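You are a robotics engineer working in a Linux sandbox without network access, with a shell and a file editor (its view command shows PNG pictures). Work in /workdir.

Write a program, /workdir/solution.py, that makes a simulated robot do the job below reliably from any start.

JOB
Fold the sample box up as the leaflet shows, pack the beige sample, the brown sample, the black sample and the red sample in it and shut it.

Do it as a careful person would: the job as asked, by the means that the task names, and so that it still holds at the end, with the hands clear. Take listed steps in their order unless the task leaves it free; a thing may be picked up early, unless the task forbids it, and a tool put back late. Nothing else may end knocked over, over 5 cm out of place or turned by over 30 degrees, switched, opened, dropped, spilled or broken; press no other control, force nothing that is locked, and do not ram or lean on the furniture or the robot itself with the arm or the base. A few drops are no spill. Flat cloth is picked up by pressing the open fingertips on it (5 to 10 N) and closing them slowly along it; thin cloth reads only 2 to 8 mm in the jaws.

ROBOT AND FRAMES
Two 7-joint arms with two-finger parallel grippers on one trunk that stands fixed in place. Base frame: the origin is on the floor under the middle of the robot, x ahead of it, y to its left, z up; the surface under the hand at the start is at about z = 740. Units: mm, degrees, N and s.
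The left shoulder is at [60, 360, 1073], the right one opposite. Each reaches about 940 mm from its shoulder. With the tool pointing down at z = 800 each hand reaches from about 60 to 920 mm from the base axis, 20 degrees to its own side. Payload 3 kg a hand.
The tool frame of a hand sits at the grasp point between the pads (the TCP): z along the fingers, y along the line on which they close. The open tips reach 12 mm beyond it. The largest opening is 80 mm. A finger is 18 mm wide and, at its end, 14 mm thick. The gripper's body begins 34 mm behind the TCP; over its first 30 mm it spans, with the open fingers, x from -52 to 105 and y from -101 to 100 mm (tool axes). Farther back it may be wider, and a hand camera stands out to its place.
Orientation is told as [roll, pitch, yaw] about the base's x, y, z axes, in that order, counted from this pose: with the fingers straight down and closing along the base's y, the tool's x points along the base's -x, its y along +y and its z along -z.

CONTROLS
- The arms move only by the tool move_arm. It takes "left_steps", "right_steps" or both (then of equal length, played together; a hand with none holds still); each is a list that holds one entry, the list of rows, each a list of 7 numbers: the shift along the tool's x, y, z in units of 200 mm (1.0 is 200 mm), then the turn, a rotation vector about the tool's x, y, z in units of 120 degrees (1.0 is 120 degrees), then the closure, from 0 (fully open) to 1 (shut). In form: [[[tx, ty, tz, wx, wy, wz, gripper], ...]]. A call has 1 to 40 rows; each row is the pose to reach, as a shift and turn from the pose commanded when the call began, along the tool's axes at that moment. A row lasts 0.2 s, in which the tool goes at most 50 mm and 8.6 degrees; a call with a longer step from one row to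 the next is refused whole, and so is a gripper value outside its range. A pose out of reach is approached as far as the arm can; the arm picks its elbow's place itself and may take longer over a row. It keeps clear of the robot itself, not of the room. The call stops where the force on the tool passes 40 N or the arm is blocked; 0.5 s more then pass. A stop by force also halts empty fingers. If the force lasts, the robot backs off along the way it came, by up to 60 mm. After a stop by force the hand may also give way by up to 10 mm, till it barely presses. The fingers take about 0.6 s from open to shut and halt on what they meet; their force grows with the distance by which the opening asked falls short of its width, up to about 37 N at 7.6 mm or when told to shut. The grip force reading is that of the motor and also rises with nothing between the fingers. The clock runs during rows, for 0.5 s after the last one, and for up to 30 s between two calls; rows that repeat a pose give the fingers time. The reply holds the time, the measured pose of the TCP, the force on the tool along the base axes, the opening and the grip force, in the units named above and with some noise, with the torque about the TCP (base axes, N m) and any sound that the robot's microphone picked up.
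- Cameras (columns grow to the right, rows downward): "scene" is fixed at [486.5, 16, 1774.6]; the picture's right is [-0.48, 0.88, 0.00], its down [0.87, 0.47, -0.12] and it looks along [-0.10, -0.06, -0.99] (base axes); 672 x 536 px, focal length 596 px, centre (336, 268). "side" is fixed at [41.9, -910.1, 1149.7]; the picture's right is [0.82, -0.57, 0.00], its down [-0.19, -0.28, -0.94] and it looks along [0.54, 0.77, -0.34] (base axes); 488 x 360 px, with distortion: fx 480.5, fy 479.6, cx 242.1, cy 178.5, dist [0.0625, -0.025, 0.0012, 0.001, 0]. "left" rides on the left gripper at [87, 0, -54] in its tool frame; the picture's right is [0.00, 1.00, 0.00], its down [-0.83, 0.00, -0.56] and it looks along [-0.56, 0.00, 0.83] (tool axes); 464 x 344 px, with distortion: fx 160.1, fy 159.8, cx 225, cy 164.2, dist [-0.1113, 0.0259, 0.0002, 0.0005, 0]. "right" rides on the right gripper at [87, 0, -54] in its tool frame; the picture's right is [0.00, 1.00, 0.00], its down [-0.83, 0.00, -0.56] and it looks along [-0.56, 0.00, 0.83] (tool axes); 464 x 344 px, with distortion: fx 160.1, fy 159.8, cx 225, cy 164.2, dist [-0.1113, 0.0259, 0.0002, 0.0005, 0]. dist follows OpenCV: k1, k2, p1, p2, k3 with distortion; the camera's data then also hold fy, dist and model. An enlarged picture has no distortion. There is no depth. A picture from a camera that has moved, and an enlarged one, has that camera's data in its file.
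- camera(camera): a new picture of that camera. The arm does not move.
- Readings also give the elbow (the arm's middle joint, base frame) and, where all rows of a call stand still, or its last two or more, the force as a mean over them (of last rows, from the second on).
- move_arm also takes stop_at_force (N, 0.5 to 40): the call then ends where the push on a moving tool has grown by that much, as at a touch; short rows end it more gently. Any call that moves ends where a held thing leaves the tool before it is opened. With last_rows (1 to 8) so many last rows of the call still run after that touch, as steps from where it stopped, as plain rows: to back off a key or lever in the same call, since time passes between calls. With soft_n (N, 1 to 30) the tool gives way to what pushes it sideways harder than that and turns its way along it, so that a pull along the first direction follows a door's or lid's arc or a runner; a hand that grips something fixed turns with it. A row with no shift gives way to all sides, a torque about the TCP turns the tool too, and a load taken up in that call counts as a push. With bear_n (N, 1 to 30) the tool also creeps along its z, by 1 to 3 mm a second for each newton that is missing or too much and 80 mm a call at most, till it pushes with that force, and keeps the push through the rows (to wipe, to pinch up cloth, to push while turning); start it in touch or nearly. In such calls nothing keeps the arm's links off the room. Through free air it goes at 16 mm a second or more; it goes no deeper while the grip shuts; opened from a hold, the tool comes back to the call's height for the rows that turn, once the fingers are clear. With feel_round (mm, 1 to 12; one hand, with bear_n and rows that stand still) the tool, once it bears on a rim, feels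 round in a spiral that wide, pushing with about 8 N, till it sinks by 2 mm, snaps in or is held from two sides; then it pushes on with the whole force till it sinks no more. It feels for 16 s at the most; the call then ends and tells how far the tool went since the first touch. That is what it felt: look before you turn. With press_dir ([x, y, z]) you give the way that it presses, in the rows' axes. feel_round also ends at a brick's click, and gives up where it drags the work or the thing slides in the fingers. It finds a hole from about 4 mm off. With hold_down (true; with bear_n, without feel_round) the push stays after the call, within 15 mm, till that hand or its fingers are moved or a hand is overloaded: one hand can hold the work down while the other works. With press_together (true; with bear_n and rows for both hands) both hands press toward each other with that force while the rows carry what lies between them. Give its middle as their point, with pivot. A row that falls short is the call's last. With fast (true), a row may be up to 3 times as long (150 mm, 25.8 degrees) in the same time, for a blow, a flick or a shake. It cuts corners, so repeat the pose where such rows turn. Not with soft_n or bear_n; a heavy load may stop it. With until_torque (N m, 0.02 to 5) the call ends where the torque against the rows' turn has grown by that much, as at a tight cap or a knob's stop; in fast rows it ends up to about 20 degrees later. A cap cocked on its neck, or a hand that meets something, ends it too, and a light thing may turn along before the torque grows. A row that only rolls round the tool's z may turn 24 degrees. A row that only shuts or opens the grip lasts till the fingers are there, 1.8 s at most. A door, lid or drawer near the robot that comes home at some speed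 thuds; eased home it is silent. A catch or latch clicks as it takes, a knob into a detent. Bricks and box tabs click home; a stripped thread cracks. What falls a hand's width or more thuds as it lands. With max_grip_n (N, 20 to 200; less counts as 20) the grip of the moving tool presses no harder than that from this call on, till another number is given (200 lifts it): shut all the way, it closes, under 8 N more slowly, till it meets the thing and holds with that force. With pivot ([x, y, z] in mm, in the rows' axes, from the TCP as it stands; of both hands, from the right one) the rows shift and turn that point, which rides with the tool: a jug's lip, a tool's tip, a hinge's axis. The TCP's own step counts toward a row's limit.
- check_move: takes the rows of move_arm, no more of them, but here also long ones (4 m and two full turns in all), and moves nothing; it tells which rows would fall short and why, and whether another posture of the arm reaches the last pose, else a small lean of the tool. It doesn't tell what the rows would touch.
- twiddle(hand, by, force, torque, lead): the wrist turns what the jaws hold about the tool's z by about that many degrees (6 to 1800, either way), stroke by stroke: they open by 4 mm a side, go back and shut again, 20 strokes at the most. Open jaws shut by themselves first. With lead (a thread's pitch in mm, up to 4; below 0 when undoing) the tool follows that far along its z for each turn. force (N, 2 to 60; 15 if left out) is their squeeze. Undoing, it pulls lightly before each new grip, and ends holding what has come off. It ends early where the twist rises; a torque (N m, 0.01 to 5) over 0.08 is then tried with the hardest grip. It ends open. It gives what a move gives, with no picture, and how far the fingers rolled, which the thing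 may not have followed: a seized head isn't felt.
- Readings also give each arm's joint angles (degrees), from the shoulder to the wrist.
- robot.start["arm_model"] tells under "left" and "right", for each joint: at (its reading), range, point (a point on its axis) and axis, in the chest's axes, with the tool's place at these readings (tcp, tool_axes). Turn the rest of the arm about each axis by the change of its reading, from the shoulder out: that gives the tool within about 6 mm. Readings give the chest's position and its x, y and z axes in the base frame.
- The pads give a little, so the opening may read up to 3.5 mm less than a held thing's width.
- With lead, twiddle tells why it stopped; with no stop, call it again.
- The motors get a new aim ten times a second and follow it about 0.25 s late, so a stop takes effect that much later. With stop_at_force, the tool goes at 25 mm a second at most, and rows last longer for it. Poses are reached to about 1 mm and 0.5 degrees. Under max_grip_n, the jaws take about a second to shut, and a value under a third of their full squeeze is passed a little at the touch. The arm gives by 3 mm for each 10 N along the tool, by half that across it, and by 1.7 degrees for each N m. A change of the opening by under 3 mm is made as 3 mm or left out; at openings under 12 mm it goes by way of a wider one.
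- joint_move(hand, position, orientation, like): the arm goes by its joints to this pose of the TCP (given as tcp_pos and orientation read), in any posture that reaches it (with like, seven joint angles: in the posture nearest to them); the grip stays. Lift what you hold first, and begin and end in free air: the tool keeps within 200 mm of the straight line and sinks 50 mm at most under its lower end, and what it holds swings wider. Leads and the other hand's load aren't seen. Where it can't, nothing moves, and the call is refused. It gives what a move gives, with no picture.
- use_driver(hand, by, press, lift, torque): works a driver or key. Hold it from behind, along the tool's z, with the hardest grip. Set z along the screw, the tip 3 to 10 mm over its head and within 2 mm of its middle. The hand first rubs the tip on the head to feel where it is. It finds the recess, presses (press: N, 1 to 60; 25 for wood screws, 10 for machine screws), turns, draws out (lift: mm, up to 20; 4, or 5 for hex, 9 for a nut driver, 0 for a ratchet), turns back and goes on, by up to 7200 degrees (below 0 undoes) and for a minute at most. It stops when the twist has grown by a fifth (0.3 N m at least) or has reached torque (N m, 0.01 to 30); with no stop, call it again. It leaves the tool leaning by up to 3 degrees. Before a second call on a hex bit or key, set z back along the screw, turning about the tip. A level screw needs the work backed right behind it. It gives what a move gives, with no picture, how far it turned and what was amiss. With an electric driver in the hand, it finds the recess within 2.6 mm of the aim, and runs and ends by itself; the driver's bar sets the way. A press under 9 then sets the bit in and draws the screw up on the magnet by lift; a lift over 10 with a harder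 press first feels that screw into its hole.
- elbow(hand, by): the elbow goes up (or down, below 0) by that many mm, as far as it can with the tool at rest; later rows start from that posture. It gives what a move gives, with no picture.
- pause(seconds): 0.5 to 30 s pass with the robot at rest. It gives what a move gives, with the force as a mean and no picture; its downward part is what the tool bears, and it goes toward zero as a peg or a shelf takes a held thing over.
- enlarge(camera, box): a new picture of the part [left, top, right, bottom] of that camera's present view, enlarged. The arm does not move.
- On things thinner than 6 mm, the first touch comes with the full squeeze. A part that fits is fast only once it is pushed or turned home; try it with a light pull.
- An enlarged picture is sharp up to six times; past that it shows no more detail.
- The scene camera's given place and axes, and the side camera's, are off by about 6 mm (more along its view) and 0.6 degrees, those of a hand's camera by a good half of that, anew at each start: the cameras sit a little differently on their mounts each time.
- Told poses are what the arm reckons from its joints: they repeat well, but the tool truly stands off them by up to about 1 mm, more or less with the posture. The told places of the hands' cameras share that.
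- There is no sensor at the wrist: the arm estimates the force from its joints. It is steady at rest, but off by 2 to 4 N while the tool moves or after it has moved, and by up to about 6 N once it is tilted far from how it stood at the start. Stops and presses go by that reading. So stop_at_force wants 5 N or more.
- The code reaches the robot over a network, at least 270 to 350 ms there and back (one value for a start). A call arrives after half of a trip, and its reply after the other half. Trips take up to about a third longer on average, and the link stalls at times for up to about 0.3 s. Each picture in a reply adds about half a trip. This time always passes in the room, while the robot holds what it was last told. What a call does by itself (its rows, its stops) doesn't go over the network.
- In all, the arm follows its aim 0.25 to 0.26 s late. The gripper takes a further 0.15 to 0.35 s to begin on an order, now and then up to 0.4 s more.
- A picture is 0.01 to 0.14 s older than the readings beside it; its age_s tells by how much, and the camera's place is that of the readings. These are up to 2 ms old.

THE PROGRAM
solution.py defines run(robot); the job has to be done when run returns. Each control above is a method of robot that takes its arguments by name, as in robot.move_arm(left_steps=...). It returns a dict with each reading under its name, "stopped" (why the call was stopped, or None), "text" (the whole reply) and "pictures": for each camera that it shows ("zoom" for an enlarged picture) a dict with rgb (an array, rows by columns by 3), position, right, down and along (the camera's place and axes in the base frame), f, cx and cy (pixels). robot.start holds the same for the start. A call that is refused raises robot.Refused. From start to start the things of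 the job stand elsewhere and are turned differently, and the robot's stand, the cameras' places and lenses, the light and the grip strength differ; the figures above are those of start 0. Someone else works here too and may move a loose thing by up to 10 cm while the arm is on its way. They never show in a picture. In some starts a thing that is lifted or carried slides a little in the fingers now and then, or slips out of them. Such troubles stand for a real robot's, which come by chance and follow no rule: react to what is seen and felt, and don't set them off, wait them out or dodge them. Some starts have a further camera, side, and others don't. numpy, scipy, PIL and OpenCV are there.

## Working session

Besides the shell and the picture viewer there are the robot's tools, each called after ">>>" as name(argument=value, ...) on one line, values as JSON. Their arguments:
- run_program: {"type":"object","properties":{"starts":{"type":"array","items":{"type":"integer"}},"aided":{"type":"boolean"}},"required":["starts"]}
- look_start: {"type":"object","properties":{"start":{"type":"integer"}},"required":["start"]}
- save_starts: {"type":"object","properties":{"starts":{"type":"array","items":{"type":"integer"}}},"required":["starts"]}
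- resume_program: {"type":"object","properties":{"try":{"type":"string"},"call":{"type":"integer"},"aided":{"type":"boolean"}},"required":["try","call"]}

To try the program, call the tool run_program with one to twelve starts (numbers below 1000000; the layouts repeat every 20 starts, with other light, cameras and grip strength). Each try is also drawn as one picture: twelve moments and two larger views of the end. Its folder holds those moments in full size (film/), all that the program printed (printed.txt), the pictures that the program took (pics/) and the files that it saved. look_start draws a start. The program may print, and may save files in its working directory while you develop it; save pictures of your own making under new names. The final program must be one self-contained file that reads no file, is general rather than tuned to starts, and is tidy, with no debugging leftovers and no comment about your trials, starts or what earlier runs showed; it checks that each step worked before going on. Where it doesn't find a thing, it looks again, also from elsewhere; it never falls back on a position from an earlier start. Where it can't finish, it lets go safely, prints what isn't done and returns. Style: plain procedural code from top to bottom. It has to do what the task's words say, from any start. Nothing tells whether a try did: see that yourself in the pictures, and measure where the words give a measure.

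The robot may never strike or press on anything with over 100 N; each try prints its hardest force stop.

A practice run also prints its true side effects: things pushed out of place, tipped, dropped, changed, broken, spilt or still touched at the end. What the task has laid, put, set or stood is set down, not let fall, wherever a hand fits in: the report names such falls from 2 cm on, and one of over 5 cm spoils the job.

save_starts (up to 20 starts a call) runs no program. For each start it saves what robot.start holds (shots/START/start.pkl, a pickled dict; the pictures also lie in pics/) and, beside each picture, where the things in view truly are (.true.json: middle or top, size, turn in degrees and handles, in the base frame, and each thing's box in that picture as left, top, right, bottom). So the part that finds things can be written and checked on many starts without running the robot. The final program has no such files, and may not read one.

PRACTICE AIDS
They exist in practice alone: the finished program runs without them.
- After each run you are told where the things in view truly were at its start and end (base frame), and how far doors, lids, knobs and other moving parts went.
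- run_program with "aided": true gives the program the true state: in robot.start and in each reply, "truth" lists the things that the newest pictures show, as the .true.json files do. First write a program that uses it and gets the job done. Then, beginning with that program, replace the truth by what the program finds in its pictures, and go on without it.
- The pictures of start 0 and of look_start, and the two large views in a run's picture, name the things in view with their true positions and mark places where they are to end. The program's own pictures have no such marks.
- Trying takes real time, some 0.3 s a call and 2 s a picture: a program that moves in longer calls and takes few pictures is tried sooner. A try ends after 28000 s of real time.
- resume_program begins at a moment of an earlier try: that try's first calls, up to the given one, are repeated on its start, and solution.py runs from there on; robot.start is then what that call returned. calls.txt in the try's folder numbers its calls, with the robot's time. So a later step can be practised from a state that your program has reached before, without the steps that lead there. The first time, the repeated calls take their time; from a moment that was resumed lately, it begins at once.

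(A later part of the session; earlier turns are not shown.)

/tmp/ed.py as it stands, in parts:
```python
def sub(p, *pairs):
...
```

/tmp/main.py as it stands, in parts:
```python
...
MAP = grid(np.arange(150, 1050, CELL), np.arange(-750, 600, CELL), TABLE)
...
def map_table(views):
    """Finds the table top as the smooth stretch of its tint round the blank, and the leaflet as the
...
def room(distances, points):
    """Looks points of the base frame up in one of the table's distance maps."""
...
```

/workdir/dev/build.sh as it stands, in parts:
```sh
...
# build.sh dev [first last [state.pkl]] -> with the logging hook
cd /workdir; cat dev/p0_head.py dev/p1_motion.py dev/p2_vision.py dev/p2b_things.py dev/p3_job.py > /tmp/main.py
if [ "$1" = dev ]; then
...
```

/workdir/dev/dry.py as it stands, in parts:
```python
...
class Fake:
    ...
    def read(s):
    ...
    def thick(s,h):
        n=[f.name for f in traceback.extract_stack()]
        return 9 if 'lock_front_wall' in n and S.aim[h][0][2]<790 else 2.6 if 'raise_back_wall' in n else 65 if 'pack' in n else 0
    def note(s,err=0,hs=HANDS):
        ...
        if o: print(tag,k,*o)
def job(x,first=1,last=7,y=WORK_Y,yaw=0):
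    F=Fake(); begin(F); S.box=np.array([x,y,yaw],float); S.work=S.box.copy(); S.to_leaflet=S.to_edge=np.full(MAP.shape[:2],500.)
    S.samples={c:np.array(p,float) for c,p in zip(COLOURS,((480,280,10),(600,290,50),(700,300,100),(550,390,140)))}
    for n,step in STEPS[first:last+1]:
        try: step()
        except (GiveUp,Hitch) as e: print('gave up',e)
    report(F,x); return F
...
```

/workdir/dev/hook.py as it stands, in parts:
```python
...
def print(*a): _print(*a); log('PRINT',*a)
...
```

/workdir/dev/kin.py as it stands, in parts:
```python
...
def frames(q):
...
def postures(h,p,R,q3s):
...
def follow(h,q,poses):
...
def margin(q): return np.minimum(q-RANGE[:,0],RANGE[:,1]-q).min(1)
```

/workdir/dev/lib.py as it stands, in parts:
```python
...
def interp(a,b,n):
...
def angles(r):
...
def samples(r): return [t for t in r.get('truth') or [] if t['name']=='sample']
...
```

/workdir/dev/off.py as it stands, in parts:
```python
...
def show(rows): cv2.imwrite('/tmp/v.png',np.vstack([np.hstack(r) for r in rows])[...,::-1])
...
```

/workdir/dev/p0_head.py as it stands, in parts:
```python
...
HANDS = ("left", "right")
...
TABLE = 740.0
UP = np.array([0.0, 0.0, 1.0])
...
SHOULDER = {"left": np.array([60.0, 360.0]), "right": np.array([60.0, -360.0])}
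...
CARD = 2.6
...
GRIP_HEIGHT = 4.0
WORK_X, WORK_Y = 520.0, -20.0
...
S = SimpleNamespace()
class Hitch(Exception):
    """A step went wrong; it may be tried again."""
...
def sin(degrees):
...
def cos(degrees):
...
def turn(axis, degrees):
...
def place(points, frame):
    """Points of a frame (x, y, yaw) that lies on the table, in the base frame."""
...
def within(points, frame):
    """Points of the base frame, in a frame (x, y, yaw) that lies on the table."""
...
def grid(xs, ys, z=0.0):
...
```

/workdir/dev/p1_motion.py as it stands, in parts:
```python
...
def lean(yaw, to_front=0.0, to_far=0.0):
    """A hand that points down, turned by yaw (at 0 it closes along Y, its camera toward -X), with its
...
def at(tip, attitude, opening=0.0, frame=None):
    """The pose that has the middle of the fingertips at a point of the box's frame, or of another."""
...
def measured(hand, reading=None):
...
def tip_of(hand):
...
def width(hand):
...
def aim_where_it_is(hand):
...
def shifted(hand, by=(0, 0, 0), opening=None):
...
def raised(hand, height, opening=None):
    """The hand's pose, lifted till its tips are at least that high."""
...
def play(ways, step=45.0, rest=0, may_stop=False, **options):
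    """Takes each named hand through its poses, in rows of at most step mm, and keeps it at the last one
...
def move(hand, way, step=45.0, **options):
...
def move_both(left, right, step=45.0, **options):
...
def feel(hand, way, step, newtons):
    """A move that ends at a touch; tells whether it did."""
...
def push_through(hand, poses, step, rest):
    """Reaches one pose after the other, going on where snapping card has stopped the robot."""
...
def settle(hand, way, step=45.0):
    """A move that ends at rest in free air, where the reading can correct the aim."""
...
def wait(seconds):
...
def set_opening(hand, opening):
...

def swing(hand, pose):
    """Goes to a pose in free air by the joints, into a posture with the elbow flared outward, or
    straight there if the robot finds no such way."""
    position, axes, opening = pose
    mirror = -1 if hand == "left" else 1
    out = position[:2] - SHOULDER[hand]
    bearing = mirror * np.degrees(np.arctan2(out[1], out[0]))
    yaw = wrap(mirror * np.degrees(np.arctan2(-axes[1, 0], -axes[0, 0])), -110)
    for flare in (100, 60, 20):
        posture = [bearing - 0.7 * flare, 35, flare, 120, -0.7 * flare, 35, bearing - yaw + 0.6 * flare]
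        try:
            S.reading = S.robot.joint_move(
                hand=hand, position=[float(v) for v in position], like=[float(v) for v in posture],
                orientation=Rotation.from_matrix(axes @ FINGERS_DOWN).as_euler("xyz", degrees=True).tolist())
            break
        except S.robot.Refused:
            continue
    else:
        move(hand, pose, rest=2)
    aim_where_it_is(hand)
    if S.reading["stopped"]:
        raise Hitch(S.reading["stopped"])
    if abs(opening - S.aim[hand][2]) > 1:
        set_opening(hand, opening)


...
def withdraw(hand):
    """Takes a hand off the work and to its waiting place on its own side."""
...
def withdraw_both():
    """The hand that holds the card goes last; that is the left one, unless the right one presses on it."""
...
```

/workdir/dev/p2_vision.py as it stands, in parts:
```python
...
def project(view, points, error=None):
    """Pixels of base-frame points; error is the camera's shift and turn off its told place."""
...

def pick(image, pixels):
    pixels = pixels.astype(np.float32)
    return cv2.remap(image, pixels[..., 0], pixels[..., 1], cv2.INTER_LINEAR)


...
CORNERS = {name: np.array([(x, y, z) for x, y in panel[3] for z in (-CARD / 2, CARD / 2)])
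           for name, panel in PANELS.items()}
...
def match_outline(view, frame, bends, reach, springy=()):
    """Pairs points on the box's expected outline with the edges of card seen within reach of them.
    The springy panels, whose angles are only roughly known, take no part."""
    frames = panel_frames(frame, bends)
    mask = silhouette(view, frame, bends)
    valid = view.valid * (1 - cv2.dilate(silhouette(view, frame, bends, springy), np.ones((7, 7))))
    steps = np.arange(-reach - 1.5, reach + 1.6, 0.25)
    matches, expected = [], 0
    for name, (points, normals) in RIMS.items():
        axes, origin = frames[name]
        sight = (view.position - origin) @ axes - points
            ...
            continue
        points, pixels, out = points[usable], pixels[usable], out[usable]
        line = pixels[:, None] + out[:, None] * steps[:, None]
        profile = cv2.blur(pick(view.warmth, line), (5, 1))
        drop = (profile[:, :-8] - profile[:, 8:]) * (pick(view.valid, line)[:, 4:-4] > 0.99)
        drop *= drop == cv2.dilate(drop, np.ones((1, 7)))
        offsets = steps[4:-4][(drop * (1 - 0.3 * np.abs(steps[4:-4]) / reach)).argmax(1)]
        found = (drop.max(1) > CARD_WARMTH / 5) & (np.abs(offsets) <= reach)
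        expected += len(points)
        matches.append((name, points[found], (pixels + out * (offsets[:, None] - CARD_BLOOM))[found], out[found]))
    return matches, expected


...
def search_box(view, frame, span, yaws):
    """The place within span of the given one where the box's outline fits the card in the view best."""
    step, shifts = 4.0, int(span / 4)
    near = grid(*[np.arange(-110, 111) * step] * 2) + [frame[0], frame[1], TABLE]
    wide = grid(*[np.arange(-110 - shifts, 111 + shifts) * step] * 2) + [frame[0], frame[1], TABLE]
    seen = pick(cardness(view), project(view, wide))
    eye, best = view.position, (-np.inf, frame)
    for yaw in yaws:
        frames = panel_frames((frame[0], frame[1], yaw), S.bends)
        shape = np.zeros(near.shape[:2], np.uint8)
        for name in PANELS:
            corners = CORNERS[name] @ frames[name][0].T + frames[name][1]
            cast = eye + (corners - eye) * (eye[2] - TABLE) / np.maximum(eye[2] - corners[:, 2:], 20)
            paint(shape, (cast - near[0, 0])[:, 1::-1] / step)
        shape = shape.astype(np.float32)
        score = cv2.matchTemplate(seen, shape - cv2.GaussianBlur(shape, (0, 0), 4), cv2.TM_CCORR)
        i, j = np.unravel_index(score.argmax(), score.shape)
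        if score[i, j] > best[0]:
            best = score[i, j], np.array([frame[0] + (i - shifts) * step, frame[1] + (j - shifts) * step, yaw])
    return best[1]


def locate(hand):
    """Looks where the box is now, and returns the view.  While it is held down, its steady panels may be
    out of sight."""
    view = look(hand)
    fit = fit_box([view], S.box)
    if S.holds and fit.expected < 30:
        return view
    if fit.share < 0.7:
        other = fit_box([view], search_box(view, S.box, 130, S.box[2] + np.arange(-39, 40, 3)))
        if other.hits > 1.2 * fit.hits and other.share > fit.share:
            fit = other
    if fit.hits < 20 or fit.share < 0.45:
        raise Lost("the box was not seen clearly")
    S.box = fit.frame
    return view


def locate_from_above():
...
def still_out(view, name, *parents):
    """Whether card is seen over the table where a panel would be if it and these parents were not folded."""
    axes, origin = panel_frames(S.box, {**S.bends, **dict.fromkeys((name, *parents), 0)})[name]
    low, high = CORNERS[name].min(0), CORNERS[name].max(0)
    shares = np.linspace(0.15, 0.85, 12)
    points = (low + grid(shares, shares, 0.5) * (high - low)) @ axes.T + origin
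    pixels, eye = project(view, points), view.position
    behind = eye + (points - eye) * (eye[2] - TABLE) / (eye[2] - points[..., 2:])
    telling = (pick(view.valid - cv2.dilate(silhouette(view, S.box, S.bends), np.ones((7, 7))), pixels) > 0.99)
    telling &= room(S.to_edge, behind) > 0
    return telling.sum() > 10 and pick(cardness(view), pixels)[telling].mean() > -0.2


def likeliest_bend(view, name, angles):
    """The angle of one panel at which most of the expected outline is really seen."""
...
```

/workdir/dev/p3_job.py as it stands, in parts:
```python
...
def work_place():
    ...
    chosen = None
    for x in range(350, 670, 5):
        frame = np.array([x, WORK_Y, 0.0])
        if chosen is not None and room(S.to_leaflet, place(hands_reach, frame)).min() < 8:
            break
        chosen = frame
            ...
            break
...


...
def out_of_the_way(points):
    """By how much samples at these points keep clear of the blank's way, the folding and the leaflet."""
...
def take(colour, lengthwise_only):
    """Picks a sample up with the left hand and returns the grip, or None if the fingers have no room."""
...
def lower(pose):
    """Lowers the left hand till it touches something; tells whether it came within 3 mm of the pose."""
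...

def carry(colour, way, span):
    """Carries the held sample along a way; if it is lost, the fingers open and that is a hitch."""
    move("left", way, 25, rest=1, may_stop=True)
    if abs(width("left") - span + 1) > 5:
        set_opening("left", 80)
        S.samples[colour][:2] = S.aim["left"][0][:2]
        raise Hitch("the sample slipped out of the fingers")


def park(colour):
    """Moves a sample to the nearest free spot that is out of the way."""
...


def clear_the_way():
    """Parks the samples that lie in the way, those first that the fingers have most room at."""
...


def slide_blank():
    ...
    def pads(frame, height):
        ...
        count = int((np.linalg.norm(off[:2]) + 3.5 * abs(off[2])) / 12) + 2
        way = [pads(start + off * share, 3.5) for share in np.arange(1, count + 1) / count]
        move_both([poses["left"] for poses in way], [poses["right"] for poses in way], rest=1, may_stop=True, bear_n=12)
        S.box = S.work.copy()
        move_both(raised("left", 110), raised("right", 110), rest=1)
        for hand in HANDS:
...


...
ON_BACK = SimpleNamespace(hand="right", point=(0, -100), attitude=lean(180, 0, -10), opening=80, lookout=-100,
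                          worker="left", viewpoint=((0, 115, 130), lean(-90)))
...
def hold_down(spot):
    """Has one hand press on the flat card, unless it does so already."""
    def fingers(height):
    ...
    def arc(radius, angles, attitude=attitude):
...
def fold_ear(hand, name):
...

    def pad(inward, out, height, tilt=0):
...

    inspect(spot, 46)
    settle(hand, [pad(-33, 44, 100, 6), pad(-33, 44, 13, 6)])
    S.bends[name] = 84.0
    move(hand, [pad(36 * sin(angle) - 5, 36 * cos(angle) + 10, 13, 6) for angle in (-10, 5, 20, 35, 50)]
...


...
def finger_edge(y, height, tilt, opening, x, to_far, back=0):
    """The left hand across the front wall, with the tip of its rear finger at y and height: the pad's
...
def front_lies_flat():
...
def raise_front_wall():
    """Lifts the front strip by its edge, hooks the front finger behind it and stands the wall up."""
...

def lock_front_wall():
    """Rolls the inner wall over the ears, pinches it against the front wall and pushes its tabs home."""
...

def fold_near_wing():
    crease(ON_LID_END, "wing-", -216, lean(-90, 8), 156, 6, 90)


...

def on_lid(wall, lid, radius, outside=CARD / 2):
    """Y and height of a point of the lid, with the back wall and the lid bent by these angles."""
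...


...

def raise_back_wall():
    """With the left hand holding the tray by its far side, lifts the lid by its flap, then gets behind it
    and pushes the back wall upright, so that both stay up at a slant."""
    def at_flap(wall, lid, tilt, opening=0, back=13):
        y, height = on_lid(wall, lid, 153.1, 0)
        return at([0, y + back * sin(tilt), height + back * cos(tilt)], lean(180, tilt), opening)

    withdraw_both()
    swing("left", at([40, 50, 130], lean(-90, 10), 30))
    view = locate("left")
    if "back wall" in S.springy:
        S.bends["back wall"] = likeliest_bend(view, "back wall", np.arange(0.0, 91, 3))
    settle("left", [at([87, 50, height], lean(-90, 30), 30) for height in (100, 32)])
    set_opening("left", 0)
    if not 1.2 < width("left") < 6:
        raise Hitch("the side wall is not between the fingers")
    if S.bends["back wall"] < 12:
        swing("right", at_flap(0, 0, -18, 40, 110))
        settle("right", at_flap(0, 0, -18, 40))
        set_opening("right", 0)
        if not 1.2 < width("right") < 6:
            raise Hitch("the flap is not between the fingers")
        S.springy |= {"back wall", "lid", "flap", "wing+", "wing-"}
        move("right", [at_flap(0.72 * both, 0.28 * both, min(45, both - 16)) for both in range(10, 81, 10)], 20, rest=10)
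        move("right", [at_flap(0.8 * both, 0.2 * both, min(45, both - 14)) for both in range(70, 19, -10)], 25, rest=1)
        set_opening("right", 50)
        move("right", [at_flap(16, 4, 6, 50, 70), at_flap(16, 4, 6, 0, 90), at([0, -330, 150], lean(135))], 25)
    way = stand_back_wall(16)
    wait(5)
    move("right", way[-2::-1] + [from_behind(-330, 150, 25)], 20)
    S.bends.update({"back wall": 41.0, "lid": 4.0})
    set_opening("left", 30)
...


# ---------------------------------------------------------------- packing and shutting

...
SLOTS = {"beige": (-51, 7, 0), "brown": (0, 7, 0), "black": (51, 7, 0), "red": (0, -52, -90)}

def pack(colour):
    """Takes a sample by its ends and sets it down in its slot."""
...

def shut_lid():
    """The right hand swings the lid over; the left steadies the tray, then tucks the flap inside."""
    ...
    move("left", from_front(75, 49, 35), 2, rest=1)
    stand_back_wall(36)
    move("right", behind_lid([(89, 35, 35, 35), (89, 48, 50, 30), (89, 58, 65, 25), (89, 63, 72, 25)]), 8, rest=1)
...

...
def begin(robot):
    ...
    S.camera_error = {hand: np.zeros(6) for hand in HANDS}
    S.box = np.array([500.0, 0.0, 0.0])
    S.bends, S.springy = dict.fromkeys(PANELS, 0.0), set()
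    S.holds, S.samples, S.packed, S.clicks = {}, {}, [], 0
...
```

```bash
cd /workdir && cat /tmp/ed.py; cat dev/build.sh; cp -r dev /tmp/dev_052; cat > /tmp/e1.py <<'E'
exec(open('/tmp/ed.py').read())
# vision: off-table outline is not expected
sub('p2_vision.py','''        expected += len(points)
''','''        backdrop = on_table(view.position, points @ axes.T + origin)
        expected += (found | (room(S.to_edge, backdrop) > 0)).sum()
''')
sub('p2_vision.py','''    The springy panels, whose angles are only roughly known, take no part."""''','''    The springy panels, whose angles are only roughly known, take no part, and beyond the table's edge
    the outline need not show."""''')
sub('p2_vision.py','''def pick(image, pixels):''','''def on_table(eye, points):
    """Where the lines of sight through these points meet the plane of the table."""
    return eye + (points - eye) * (eye[2] - TABLE) / np.maximum(eye[2] - points[..., 2:], 20)


def pick(image, pixels):''')
sub('p2_vision.py','''    eye, best = view.position, (-np.inf, frame)
''','''    best = -np.inf, frame
''')
sub('p2_vision.py','''            corners = CORNERS[name] @ frames[name][0].T + frames[name][1]
            cast = eye + (corners - eye) * (eye[2] - TABLE) / np.maximum(eye[2] - corners[:, 2:], 20)
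''','''            cast = on_table(view.position, CORNERS[name] @ frames[name][0].T + frames[name][1])
''')
sub('p2_vision.py','''    pixels, eye = project(view, points), view.position
    behind = eye + (points - eye) * (eye[2] - TABLE) / (eye[2] - points[..., 2:])
''','''    pixels = project(view, points)
''')
sub('p2_vision.py','''room(S.to_edge, behind) > 0''','''room(S.to_edge, on_table(view.position, points)) > 0''')
sub('p3_job.py','''    S.box = fit.frame
    return views
''','''    S.box = fit.frame
    map_table(views)
    return views
''')
sub('p3_job.py','''    S.box = np.array([500.0, 0.0, 0.0])
''','''    S.box, S.to_edge = np.array([500.0, 0.0, 0.0]), np.ones(MAP.shape[:2])
''')
# swing
sub('p1_motion.py','''    for flare in (100, 60, 20):
        posture = [bearing - 0.7 * flare, 35, flare, 120, -0.7 * flare, 35, bearing - yaw + 0.6 * flare]''','''    droop = np.interp(np.linalg.norm(out), (310, 380), (70, 35))
    for flare in (100, 60, 20):
        posture = [bearing - 0.7 * flare, droop, flare, 120, -0.7 * flare, droop, bearing - yaw + 0.6 * flare]''')
sub('p1_motion.py','''    """Goes to a pose in free air by the joints, into a posture with the elbow flared outward, or
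    straight there if the robot finds no such way."""''','''    """Goes to a pose in free air by the joints, into a posture with the elbow flared outward and, close to
    the shoulder, low; or straight there if the robot finds no such way."""''')
sub('p3_job.py','''    settle(hand, [pad(-33, 44, 100, 6), pad(-33, 44, 13, 6)])
''','''    swing(hand, pad(-28, 44, 100, 6))
    settle(hand, pad(-28, 44, 13, 6))
''')
sub('p3_job.py','''        frame = np.array([x, WORK_Y, 0.0])
        if chosen is not None and room(S.to_leaflet, place(hands_reach, frame)).min() < 8:''','''        frame = np.array([x, np.interp(x, (360, 410), (0, WORK_Y)), 0.0])
        if chosen is not None and room(S.to_leaflet, place(hands_reach, frame)).min() < 4:''')
# slide
sub('p3_job.py','''        way = [pads(start + off * share, 3.5) for share in np.arange(1, count + 1) / count]
        move_both([poses["left"] for poses in way], [poses["right"] for poses in way], rest=1, may_stop=True, bear_n=12)
        S.box = S.work.copy()
''','''        frames = [start + off * share for share in np.arange(1, count + 1) / count]
        play({hand: [pads(frame, 3.5)[hand] for frame in frames] for hand in HANDS}, rest=1, may_stop=True, bear_n=12)
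        S.box = min(frames, key=lambda frame: sum(np.linalg.norm(pose[0] - S.aim[hand][0])
                                                  for hand, pose in pads(frame, 3.5).items()))
''')
# lock
s=open('/workdir/dev/p3_job.py').read()
a=s.index('def lock_front_wall'); b=s.index('def fold_near_wing')
s=s[:a]+'''def roll_front_wall():
    """Stands the front wall up and curls the strip over it, till the inner wall hangs between the fingers.
    A strip that is curled already is straddled instead."""
    if S.bends["inner wall"]:
        move("left", [finger_edge(y, z, 38, 80, 58, 10) for y, z in ((66, 130), (66, 64))], 20, rest=1)
        move("left", [finger_edge(23, 79, 38, 80, 58, 10), finger_edge(51, 57, 38, 44, 58, 10)], 6, rest=1)
    else:
        move("left", [finger_edge(y, z, 25, 70, 58, 10, 14) for y, z in ((150, 125), (150, 70), (118, 78))], 20, rest=1)
        move("left", [finger_edge(y, z, 25, 70, 58, 10, 14) for y, z in ((90, 84), (68, 78), (53, 64))]
             + [finger_edge(48, 53, 25, 70, 58, 10)], 8, rest=1)
    push_through("left", [finger_edge(48, 53, 25, 44, 58, 10), finger_edge(43, 40, 12, 44, 58, 10),
                          finger_edge(42, 25, 0, 44, 58, 10)], 5, 1)
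    S.bends["inner wall"] = 65.0
    push_through("left", [finger_edge(50, 16, 0, 34, 52, 5), finger_edge(54, 10, 0, 30, 52, 5)], 3, 1)


def press_tabs_home():
    """Pinches the inner wall against the front wall, which brings the tabs over their slots; then the fingers
    only guide the walls, while the hand's body presses on their top."""
    def astride(y, height, opening):
        return at([52, y, height], lean(0, 0, 5), opening)

    for y in (78.3, 79.5, 77, 78.3):
        move("left", astride(76, 10, 0), 3, rest=8, may_stop=True)
        aim_where_it_is("left")
        move("left", shifted("left", opening=0), rest=3, may_stop=True)
        if not 6 < width("left") < 12.5:
            raise Hitch(f"the front wall is {width('left'):.0f} mm thick between the fingers")
        S.box[:2] = place([0, tip_of("left")[1] - 78.3, 0], S.box)[:2]
        move("left", astride(78.3, tip_of("left")[2] - 4, 0), 2, may_stop=True)
        move("left", shifted("left", opening=9), rest=4, may_stop=True)
        move("left", astride(y, 0.5, 9), 1.5, rest=3, may_stop=True)
        if S.clicks >= 2:
            return
        move("left", astride(78.3, 8, 16), 4, rest=2, may_stop=True)
    raise Hitch("the tabs were not heard to click")


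def lock_front_wall():
    """Rolls the inner wall over the ears and pushes its tabs home."""
    hold_down(ON_BACK)
    swing("left", at([45, 170, 130], lean(0, 0, 6)))
    S.springy |= {"front wall", "wall top", "inner wall", "tab+", "tab-"}
    S.bends.update({"front wall": 50.0, "wall top": 30.0})
    if not S.bends["inner wall"] and front_lies_flat():
        raise_front_wall()
    roll_front_wall()
    try:
        press_tabs_home()
    finally:
        move("left", shifted("left", UP * 5, width("left") + 24), 2, rest=3, may_stop=True)
    move("left", raised("left", 75))
    S.springy = {"back ear+", "back ear-"}
    S.bends.update({"front wall": 89.5, "wall top": 84.0, "inner wall": 95.0, "side+": 89.5, "side-": 89.5,
                    "front ear+": 90.0, "front ear-": 90.0})


'''+s[b:]
a=s.index('def on_lid'); b=s.index('# ---------------------------------------------------------------- packing')
s=s[:a]+'''def raise_back_wall():
    """Tips the tray on its back by the front wall and sets it down again.  The table bends the back wall,
    which then stays up at a slant with the lid."""
    def astride(angle, opening=0, height=9):
        hinge = np.array([0, -81.6, CARD / 2])
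        return at(hinge + turn([1, 0, 0], angle) @ ([0, 78.3, height] - hinge), lean(180, -angle), opening)

    withdraw_both()
    swing("right", astride(0, 40, 150))
    locate("right")
    settle("right", [astride(0, 40, 70), astride(0, 40)], 25)
    set_opening("right", 0)
    if not 6 < width("right") < 12.5:
        raise Hitch("the front wall is not between the fingers")
    S.springy |= {"back wall", "lid", "flap", "wing+", "wing-"}
    S.bends["back wall"] = 44.0
    move("right", [astride(angle) for angle in range(6, 91, 6)], 20, rest=1, may_stop=True)
    wait(6)
    reached = int(np.degrees(np.arccos(np.clip(-measured("right")[1][2, 2], -1, 1))))
    move("right", [astride(angle) for angle in np.linspace(reached, 8, 15)], 20, may_stop=True)
    feel("right", astride(0), 4, 8)
    set_opening("right", 40)
    move("right", raised("right", 70))
    withdraw("right")
    swing("left", at([0, 40, 170], lean(-90), 80))
    S.bends["back wall"] = likeliest_bend(locate("left"), "back wall", np.arange(0.0, 91, 3))
    if S.bends["back wall"] < 25:
        raise Hitch("the lid has sunk back")


'''+s[b:]
a=s.index('def shut_lid')
s=s[:a]+'''def on_lid(wall, lid, radius):
    """Y and height of a point on the outside of the lid, with the back wall and the lid bent by these angles."""
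    both = wall + lid
    return (-81.6 - 47 * cos(wall) - radius * cos(both) - CARD / 2 * sin(both),
            CARD / 2 + 47 * sin(wall) + radius * sin(both) - CARD / 2 * cos(both))


def from_behind(y, height, tilt):
    """The right hand's closed fingers, leaning back, with the front corner of their tips at y and height."""
    return at([0, y - 9 * cos(tilt), height - 9 * sin(tilt)], lean(90, -tilt))


def from_front(y, height, tilt):
    """The left hand's closed fingers, leaning forward, with the rear corner of their tips at y and height."""
    return at([0, y + 9 * cos(tilt), height - 9 * sin(tilt)], lean(-90, tilt))


def behind_lid(steps):
    return [from_behind(*on_lid(wall, lid, radius), tilt) for wall, lid, radius, tilt in steps]


def stand_back_wall():
    """The right fingertips push the lid upright by its end, then go down behind it and push by its hinge:
    there the wall has to follow."""
    y, height = on_lid(36, 4, 130)
    swing("right", from_behind(-320, 140, 40))
    settle("right", from_behind(y - 40, height - 8, 40), 30)
    move("right", behind_lid([(36, 4, 130, 40), (50, 15, 125, 40), (62, 18, 125, 40), (72, 22, 125, 40)])
         + [from_behind(-96, 112, 40), from_behind(-118, 54, 40)], 12)
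    move("right", [from_behind(y, height, 40) for y, height in ((-105, 59), (-93, 64), (-76, 67))], 6, rest=1)


'''+s[a:].replace('stand_back_wall(36)','stand_back_wall()')
open('/workdir/dev/p3_job.py','w').write(s)
E
python3 /tmp/e1.py && sed -i "s/return 9 if 'lock_front_wall' in n and S.aim\[h\]\[0\]\[2\]<790 else 2.6 if 'raise_back_wall' in n/return 9 if 'lock_front_wall' in n and S.aim[h][0][2]<790 else 9 if 'raise_back_wall' in n/; s/def job(x,first=1,last=7,y=WORK_Y,yaw=0):/def job(x,first=1,last=7,y=None,yaw=0):\n    y=np.interp(x,(360,410),(0,WORK_Y)) if y is None else y/" dev/dry.py && for x in 365 400 440 520 650; do python3 dev/dry.py $x & done; wait
```

```text
def sub(p, *pairs):
    p='/workdir/dev/'+p; s=open(p).read()
    for a,b in zip(pairs[::2],pairs[1::2]):
        assert s.count(a)==1,(s.count(a),a)
        s=s.replace(a,b)
    open(p,'w').write(s)
#!/bin/bash
# build.sh            -> final solution.py
# build.sh dev [first last [state.pkl]] -> with the logging hook
cd /workdir; cat dev/p0_head.py dev/p1_motion.py dev/p2_vision.py dev/p2b_things.py dev/p3_job.py > /tmp/main.py
if [ "$1" = dev ]; then
  (cat /tmp/main.py; echo "FIRST,LAST=${2:-0},${3:-99}"; if [ -n "$4" ]; then echo "STATE='$(gzip -c $4 | base64 -w0)'"; else echo "STATE=None"; fi; cat dev/hook.py $5) > solution.py
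else cp /tmp/main.py solution.py; fi
python3 -m py_compile solution.py && wc -l solution.py
520 ('crease', 982) gap=1 Lhand-Rhand4
520 ('crease', 985) gap=3 Lhand-Rhand4
520 ('fold_ear', 1008) gap=2 Lhand-Rhand4
520 ('raise_back_wall', 1143) err=-24  lim=0 ('r', array([ -72.,   99.,   70.,  138.,  -42.,   22., -163.]))
520 ('raise_back_wall', 1146) lim=1 ('r', array([ -76.,   98.,   70.,  139.,  -11.,   24., -192.])) q6=5 r
570.5999999999941
650 ('crease', 982) gap=1 Lhand-Rhand4
650 ('crease', 985) gap=3 Lhand-Rhand4
650 ('fold_ear', 1008) gap=2 Lhand-Rhand4
650 ('raise_back_wall', 1143) err=-12  lim=0 ('r', array([ -52.,   99.,   79.,  111.,  -48.,   33., -153.]))
650 ('raise_back_wall', 1146) lim=1 ('r', array([ -60.,   98.,   76.,  113.,   -2.,   36., -194.]))
571.399999999994
440 ('crease', 982) gap=1 Lhand-Rhand4
440 ('crease', 985) gap=3 Lhand-Rhand4
440 ('fold_ear', 1008) gap=2 Lhand-Rhand4
440 ('raise_back_wall', 1143) err=-31  lim=0 ('r', array([ -80.,   99.,   62.,  150.,  -56.,   17., -155.]))
440 ('raise_back_wall', 1146) lim=0 ('r', array([ -85.,   99.,   62.,  153.,  -23.,   19., -187.])) q6=0 r
571.999999999994
365 ('crease', 982) gap=1 Lhand-Rhand4
365 ('crease', 985) gap=3 Lhand-Rhand4
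365 ('fold_ear', 1008) gap=2 Lhand-Rhand4
365 ('raise_back_wall', 1143) lim=2 ('r', array([ -61.,   86.,   50.,  136., -136.,  -31.,  -75.])) q6=1 r
365 ('raise_back_wall', 1146) lim=2 ('r', array([ -61.,   86.,   50.,  136., -136.,  -31.,  -75.])) q6=0 r
365 ('stand_back_wall', 1223) lim=0 ('r', array([-91.,  99.,  77., 162., -91.,  57., -22.]))
365 ('stand_back_wall', 1225) lim=0 ('r', array([ -85.,   99.,   59.,  155., -108.,   48.,  -22.]))
365 ('shut_lid', 1235) lim=0 ('r', array([ -78.,   99.,   63.,  154., -109.,   49.,  -15.]))
365 ('shut_lid', 1237) lim=1 ('r', array([ -58.,   98.,   75.,  148., -107.,   64.,    1.]))
365 ('shut_lid', 1239) lim=0 ('r', array([ -57.,   99.,   73.,  146., -109.,   63.,    1.]))
365 ('shut_lid', 1241) lim=0 ('r', array([ -55.,   99.,   74.,  145., -109.,   65.,    2.]))
365 ('shut_lid', 1244) lim=3 ('r', array([ -48.,   96.,   77.,  142., -106.,   72.,    5.]))
573.799999999994
400 ('crease', 982) gap=1 Lhand-Rhand4
400 ('crease', 985) gap=3 Lhand-Rhand4
400 ('fold_ear', 1008) gap=2 Lhand-Rhand4
400 ('raise_back_wall', 1143) err=-32  lim=0 ('r', array([ -82.,   99.,   57.,  155.,  -65.,   15., -151.])) q6=3 r
400 ('raise_back_wall', 1146) lim=1 ('r', array([ -88.,   98.,   58.,  159.,  -32.,   16., -182.])) q6=3 r
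572.399999999994
```

```bash
cd /workdir && cat > /tmp/d.py <<'E'
import sys; sys.path.insert(0,'/workdir/dev')
exec(open('/workdir/dev/dry.py').read().split("if __name__")[0])
def astride(angle,yaw,X,beta,height=9):
    hinge = np.array([0, -81.6, CARD / 2])
    return at(hinge + turn([1, 0, 0], angle) @ ([X, 78.3, height] - hinge), lean(yaw, -angle,beta), 0)
for hand,yaw,X,beta in (('right',180,0,0),('right',0,0,0),('right',180,40,0),('right',180,40,-15),('right',0,40,15),('left',0,40,0),('left',-180,40,0)):
  print(hand,yaw,X,beta)
  for x in (360,420,520,650):
    S.box=np.array([x,np.interp(x,(360,410),(0,WORK_Y)),0.])
    P=[astride(0,yaw,X,beta,150)]+[astride(a,yaw,X,beta) for a in list(range(0,91,10))+list(range(80,-1,-10))]
    q3=np.arange(-40,101,20.)
    Q,e=kin.postures(hand,P[0][0],P[0][1],q3)
    W,E=kin.follow(hand,Q,P); E=np.maximum(E,e)
    m=np.min([kin.margin(q) for q,_ in W],0); q6=np.min([np.abs(q[:,5]) for q,_ in W],0); q2=np.min([np.abs(q[:,1]) for q,_ in W],0)
    dq=np.max([np.abs(a[0]-b[0]).max(1) for a,b in zip(W,W[1:])],0)
    print('   ',x,' '.join(f'{s:.0f}:'+('--' if a>1.5 else f'm{b:.0f}/w{c:.0f}/d{d:.0f}') for s,a,b,c,d in zip(q3,E,m,q6,dq)))
E
python3 /tmp/d.py
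```

```text
right 180 0 0
    360 -40:-- -20:-- 0:m3/w1/d28 20:-- 40:-- 60:-- 80:m3/w1/d13 100:--
    420 -40:-- -20:-- 0:m0/w1/d28 20:-- 40:-- 60:-- 80:-- 100:--
    520 -40:-- -20:-- 0:-- 20:m1/w5/d18 40:-- 60:-- 80:-- 100:--
    650 -40:-- -20:-- 0:-- 20:m6/w21/d13 40:-- 60:-- 80:-- 100:--
right 0 0 0
    360 -40:m15/w11/d28 -20:-- 0:m3/w1/d28 20:-- 40:-- 60:-- 80:m3/w1/d13 100:m14/w42/d20
    420 -40:m24/w16/d22 -20:m24/w8/d27 0:m8/w1/d28 20:-- 40:-- 60:-- 80:-- 100:--
    520 -40:m41/w27/d17 -20:m41/w19/d19 0:m21/w8/d20 20:m1/w5/d18 40:-- 60:-- 80:-- 100:--
    650 -40:m36/w42/d12 -20:m42/w33/d14 0:m32/w26/d13 20:m6/w21/d13 40:-- 60:-- 80:-- 100:--
right 180 40 0
    360 -40:-- -20:-- 0:m5/w2/d28 20:-- 40:-- 60:-- 80:-- 100:--
    420 -40:-- -20:-- 0:-- 20:-- 40:-- 60:-- 80:-- 100:--
    520 -40:-- -20:-- 0:-- 20:m2/w10/d16 40:-- 60:-- 80:-- 100:--
    650 -40:-- -20:-- 0:-- 20:m6/w26/d11 40:-- 60:-- 80:-- 100:--
right 180 40 -15
    360 -40:-- -20:-- 0:-- 20:-- 40:-- 60:-- 80:-- 100:--
    420 -40:-- -20:-- 0:-- 20:-- 40:-- 60:-- 80:m0/w0/d11 100:--
    520 -40:-- -20:-- 0:-- 20:-- 40:-- 60:-- 80:-- 100:--
    650 -40:-- -20:-- 0:-- 20:-- 40:-- 60:-- 80:-- 100:--
right 0 40 15
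    360 -40:m30/w41/d14 -20:m30/w34/d16 0:m30/w28/d18 20:m26/w18/d18 40:m7/w12/d15 60:-- 80:-- 100:--
    420 -40:m40/w46/d12 -20:m40/w39/d14 0:m39/w33/d16 20:m36/w26/d15 40:m8/w21/d14 60:-- 80:-- 100:--
    520 -40:m42/w57/d11 -20:m47/w49/d12 0:m49/w42/d13 20:m31/w36/d12 40:m6/w33/d11 60:-- 80:-- 100:--
    650 -40:-- -20:-- 0:-- 20:-- 40:-- 60:-- 80:-- 100:--
left 0 40 0
    360 -40:-- -20:-- 0:-- 20:-- 40:-- 60:-- 80:-- 100:--
    420 -40:-- -20:-- 0:-- 20:-- 40:-- 60:-- 80:-- 100:--
    520 -40:-- -20:-- 0:-- 20:-- 40:-- 60:-- 80:-- 100:--
    650 -40:-- -20:-- 0:-- 20:-- 40:-- 60:-- 80:-- 100:--
left -180 40 0
    360 -40:-- -20:-- 0:-- 20:-- 40:-- 60:-- 80:-- 100:--
    420 -40:-- -20:-- 0:-- 20:-- 40:-- 60:-- 80:-- 100:--
    520 -40:-- -20:-- 0:-- 20:-- 40:-- 60:-- 80:-- 100:--
    650 -40:-- -20:-- 0:-- 20:-- 40:-- 60:-- 80:-- 100:--
```

```bash
cd /workdir && cat > /tmp/e1.py <<'E'
exec(open('/tmp/ed.py').read())
sub('p1_motion.py','''    droop = np.interp(np.linalg.norm(out), (310, 380), (70, 35))
    for flare in (100, 60, 20):
''','''    for flare in (flare, flare - 40, flare - 80):
''','''def swing(hand, pose):
    """Goes to a pose in free air by the joints, into a posture with the elbow flared outward and, close to
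    the shoulder, low; or straight there if the robot finds no such way."""''','''def swing(hand, pose, flare=100, droop=35):
    """Goes to a pose in free air by the joints, into a posture with the upper arm flared outward and
    drooping by about these angles, or straight there if the robot finds no such way."""''')
sub('p3_job.py','''    swing(hand, pad(-28, 44, 100, 6))
''','''    swing(hand, pad(-28, 44, 100, 6), droop=70 if across < 0 and S.box[0] < 450 else 35)
''','''    def astride(angle, opening=0, height=9):
        hinge = np.array([0, -81.6, CARD / 2])
        return at(hinge + turn([1, 0, 0], angle) @ ([0, 78.3, height] - hinge), lean(180, -angle), opening)

    withdraw_both()
    swing("right", astride(0, 40, 150))
''','''    def astride(angle, opening=0, above=0):
        hinge = np.array([0, -81.6, CARD / 2])
        tip = [10, 78.3, 9 + 0.35 * to_far + above]
        return at(hinge + turn([1, 0, 0], angle) @ (tip - hinge), lean(0, -angle, to_far), opening)

    to_far = np.interp(S.box[0], (400, 600), (18, 0))
    withdraw_both()
    swing("right", astride(0, 40, 140), flare=0)
''','''[astride(0, 40, 70), astride(0, 40)]''','''[astride(0, 40, 60), astride(0, 40)]''')
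E
python3 /tmp/e1.py; for x in 365 400 440 520 580 650; do python3 dev/dry.py $x | grep -v "crease\|fold_ear', 10.*gap=2" & done; wait
```

```text
570.7999999999939
570.5999999999941
571.399999999994
571.999999999994
573.799999999994
572.399999999994
```

```bash
cd /workdir && cat > /tmp/e1.py <<'E'
exec(open('/tmp/ed.py').read())
sub('p3_job.py','''    move("right", [astride(angle) for angle in range(6, 91, 6)], 20, rest=1, may_stop=True)
    wait(6)
    reached = int(np.degrees(np.arccos(np.clip(-measured("right")[1][2, 2], -1, 1))))
    move("right", [astride(angle) for angle in np.linspace(reached, 8, 15)], 20, may_stop=True)
''','''    arc = [astride(angle) for angle in range(6, 91, 6)]
    move("right", arc, 20, rest=1, may_stop=True)
    wait(6)
    reached = np.argmin([np.linalg.norm(pose[0] - S.aim["right"][0]) for pose in arc])
    move("right", arc[reached::-1], 20, may_stop=True)
''')
s=open('/workdir/dev/p3_job.py').read()
a=s.index('def park'); b=s.index('def clear_the_way')
s=s[:a]+'''def put_aside(colour, grip):
    """Sets the held sample down on the nearest free spot that is out of the way."""
    frame, tilt, opening, span = grip
    spots = grid(np.arange(300, 820, 10), np.arange(100, 480, 10), TABLE).reshape(-1, 3)
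    margins = [out_of_the_way(spots), room(S.to_edge, spots) - 55,
               np.linalg.norm(spots[:, :2] - SHOULDER["left"], axis=1) - 380]
    margins += [np.linalg.norm(spots[:, :2] - other[:2], axis=1) - 100 for name, other in S.samples.items()
                if name != colour]
    value = np.minimum(np.min(margins, axis=0), 10) - np.linalg.norm(spots[:, :2] - frame[:2], axis=1) / 50
    spot = np.array([*spots[value.argmax(), :2], frame[2]])
    low = GRIP_HEIGHT + 9 * abs(sin(tilt))
    height = max(low + 25, tip_of("left")[2])
    carry(colour, [raised("left", height), at([0, 0, height], lean(0, 0, tilt), 0, spot)], span)
    lower(at([0, 0, low - 1], lean(0, 0, tilt), 0, spot))
    set_opening("left", opening)
    S.samples[colour] = np.array([*spot[:2], S.samples[colour][2]])
    move("left", raised("left", 60))


def park(colour):
    put_aside(colour, take(colour, False))


'''+s[b:]
a=s.index('def pack(colour)'); b=s.index('def on_lid')
s=s[:a]+'''def set_in_slot(colour, grip):
    """Carries the held sample low over the table, lifts it over the front wall and sets it down in its slot."""
    frame, tilt, _, span = grip
    x, y, yaw = SLOTS[colour]
    attitude = lean(yaw)
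    start = within([*frame[:2], TABLE], S.box)
    lifted = at([0, 0, 30], lean(0, 0, tilt), 0, frame)
    abreast = place([start[0], max(start[1], 150), 30], S.box) - 12 * lifted[1][:, 2]
    carry(colour, [lifted, (abreast, *lifted[1:]), at([x, 160, 30], attitude), at([x, 145, 70], attitude),
                   at([x, y, 70], attitude)], span)
    locate("left")
    for nudge in ((0, 0), (0, -3), (0, 3), (3, 0), (-3, 0)):
        settle("left", at([x + nudge[0], y + nudge[1], 66], attitude))
        lower(at([x + nudge[0], y + nudge[1], CARD + GRIP_HEIGHT - 1], attitude))
        if tip_of("left")[2] < CARD + GRIP_HEIGHT + 14:
            break
    else:
        raise Hitch("the sample finds no room in the box")
    check_hold(colour, span)
    S.samples[colour] = np.array([*place(tip_of("left"), S.box)[:2], S.box[2] + yaw + 90])
    set_opening("left", 73)
    S.packed.append(colour)
    move("left", raised("left", 110))


def pack(colour):
    """Takes a sample by its ends and packs it; after a hitch, a sample that is still held is set down."""
    while (grip := take(colour, True)) is None:
        park(colour)
    try:
        set_in_slot(colour, grip)
    except Hitch:
        if S.aim["left"][2] < 1:
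            move("left", raised("left", 75))
            put_aside(colour, grip)
        raise


'''+s[b:]
open('/workdir/dev/p3_job.py','w').write(s)
sub('p3_job.py','''def carry(colour, way, span):
    """Carries the held sample along a way; if it is lost, the fingers open and that is a hitch."""
    move("left", way, 25, rest=1, may_stop=True)
    if abs(width("left") - span + 1) > 5:
        set_opening("left", 80)
        S.samples[colour][:2] = S.aim["left"][0][:2]
        raise Hitch("the sample slipped out of the fingers")
''','''def check_hold(colour, span):
    """If the sample is lost, the fingers open and that is a hitch."""
    if abs(width("left") - span + 1) > 5:
        set_opening("left", 80)
        S.samples[colour][:2] = S.aim["left"][0][:2]
        raise Hitch("the sample slipped out of the fingers")


def carry(colour, way, span):
    """Carries the held sample along a way."""
    stopped = move("left", way, 25, rest=1, may_stop=True)
    check_hold(colour, span)
    if stopped:
        move("left", [raised("left", 75), (way[-1][0] + 45 * UP, *way[-1][1:]), way[-1]], 25, rest=1, may_stop=True)
        check_hold(colour, span)
''')
E
python3 /tmp/e1.py; python3 dev/dry.py 500 | tail -1; dev/build.sh dev
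```

```text
570.5999999999941
1446 solution.py
```

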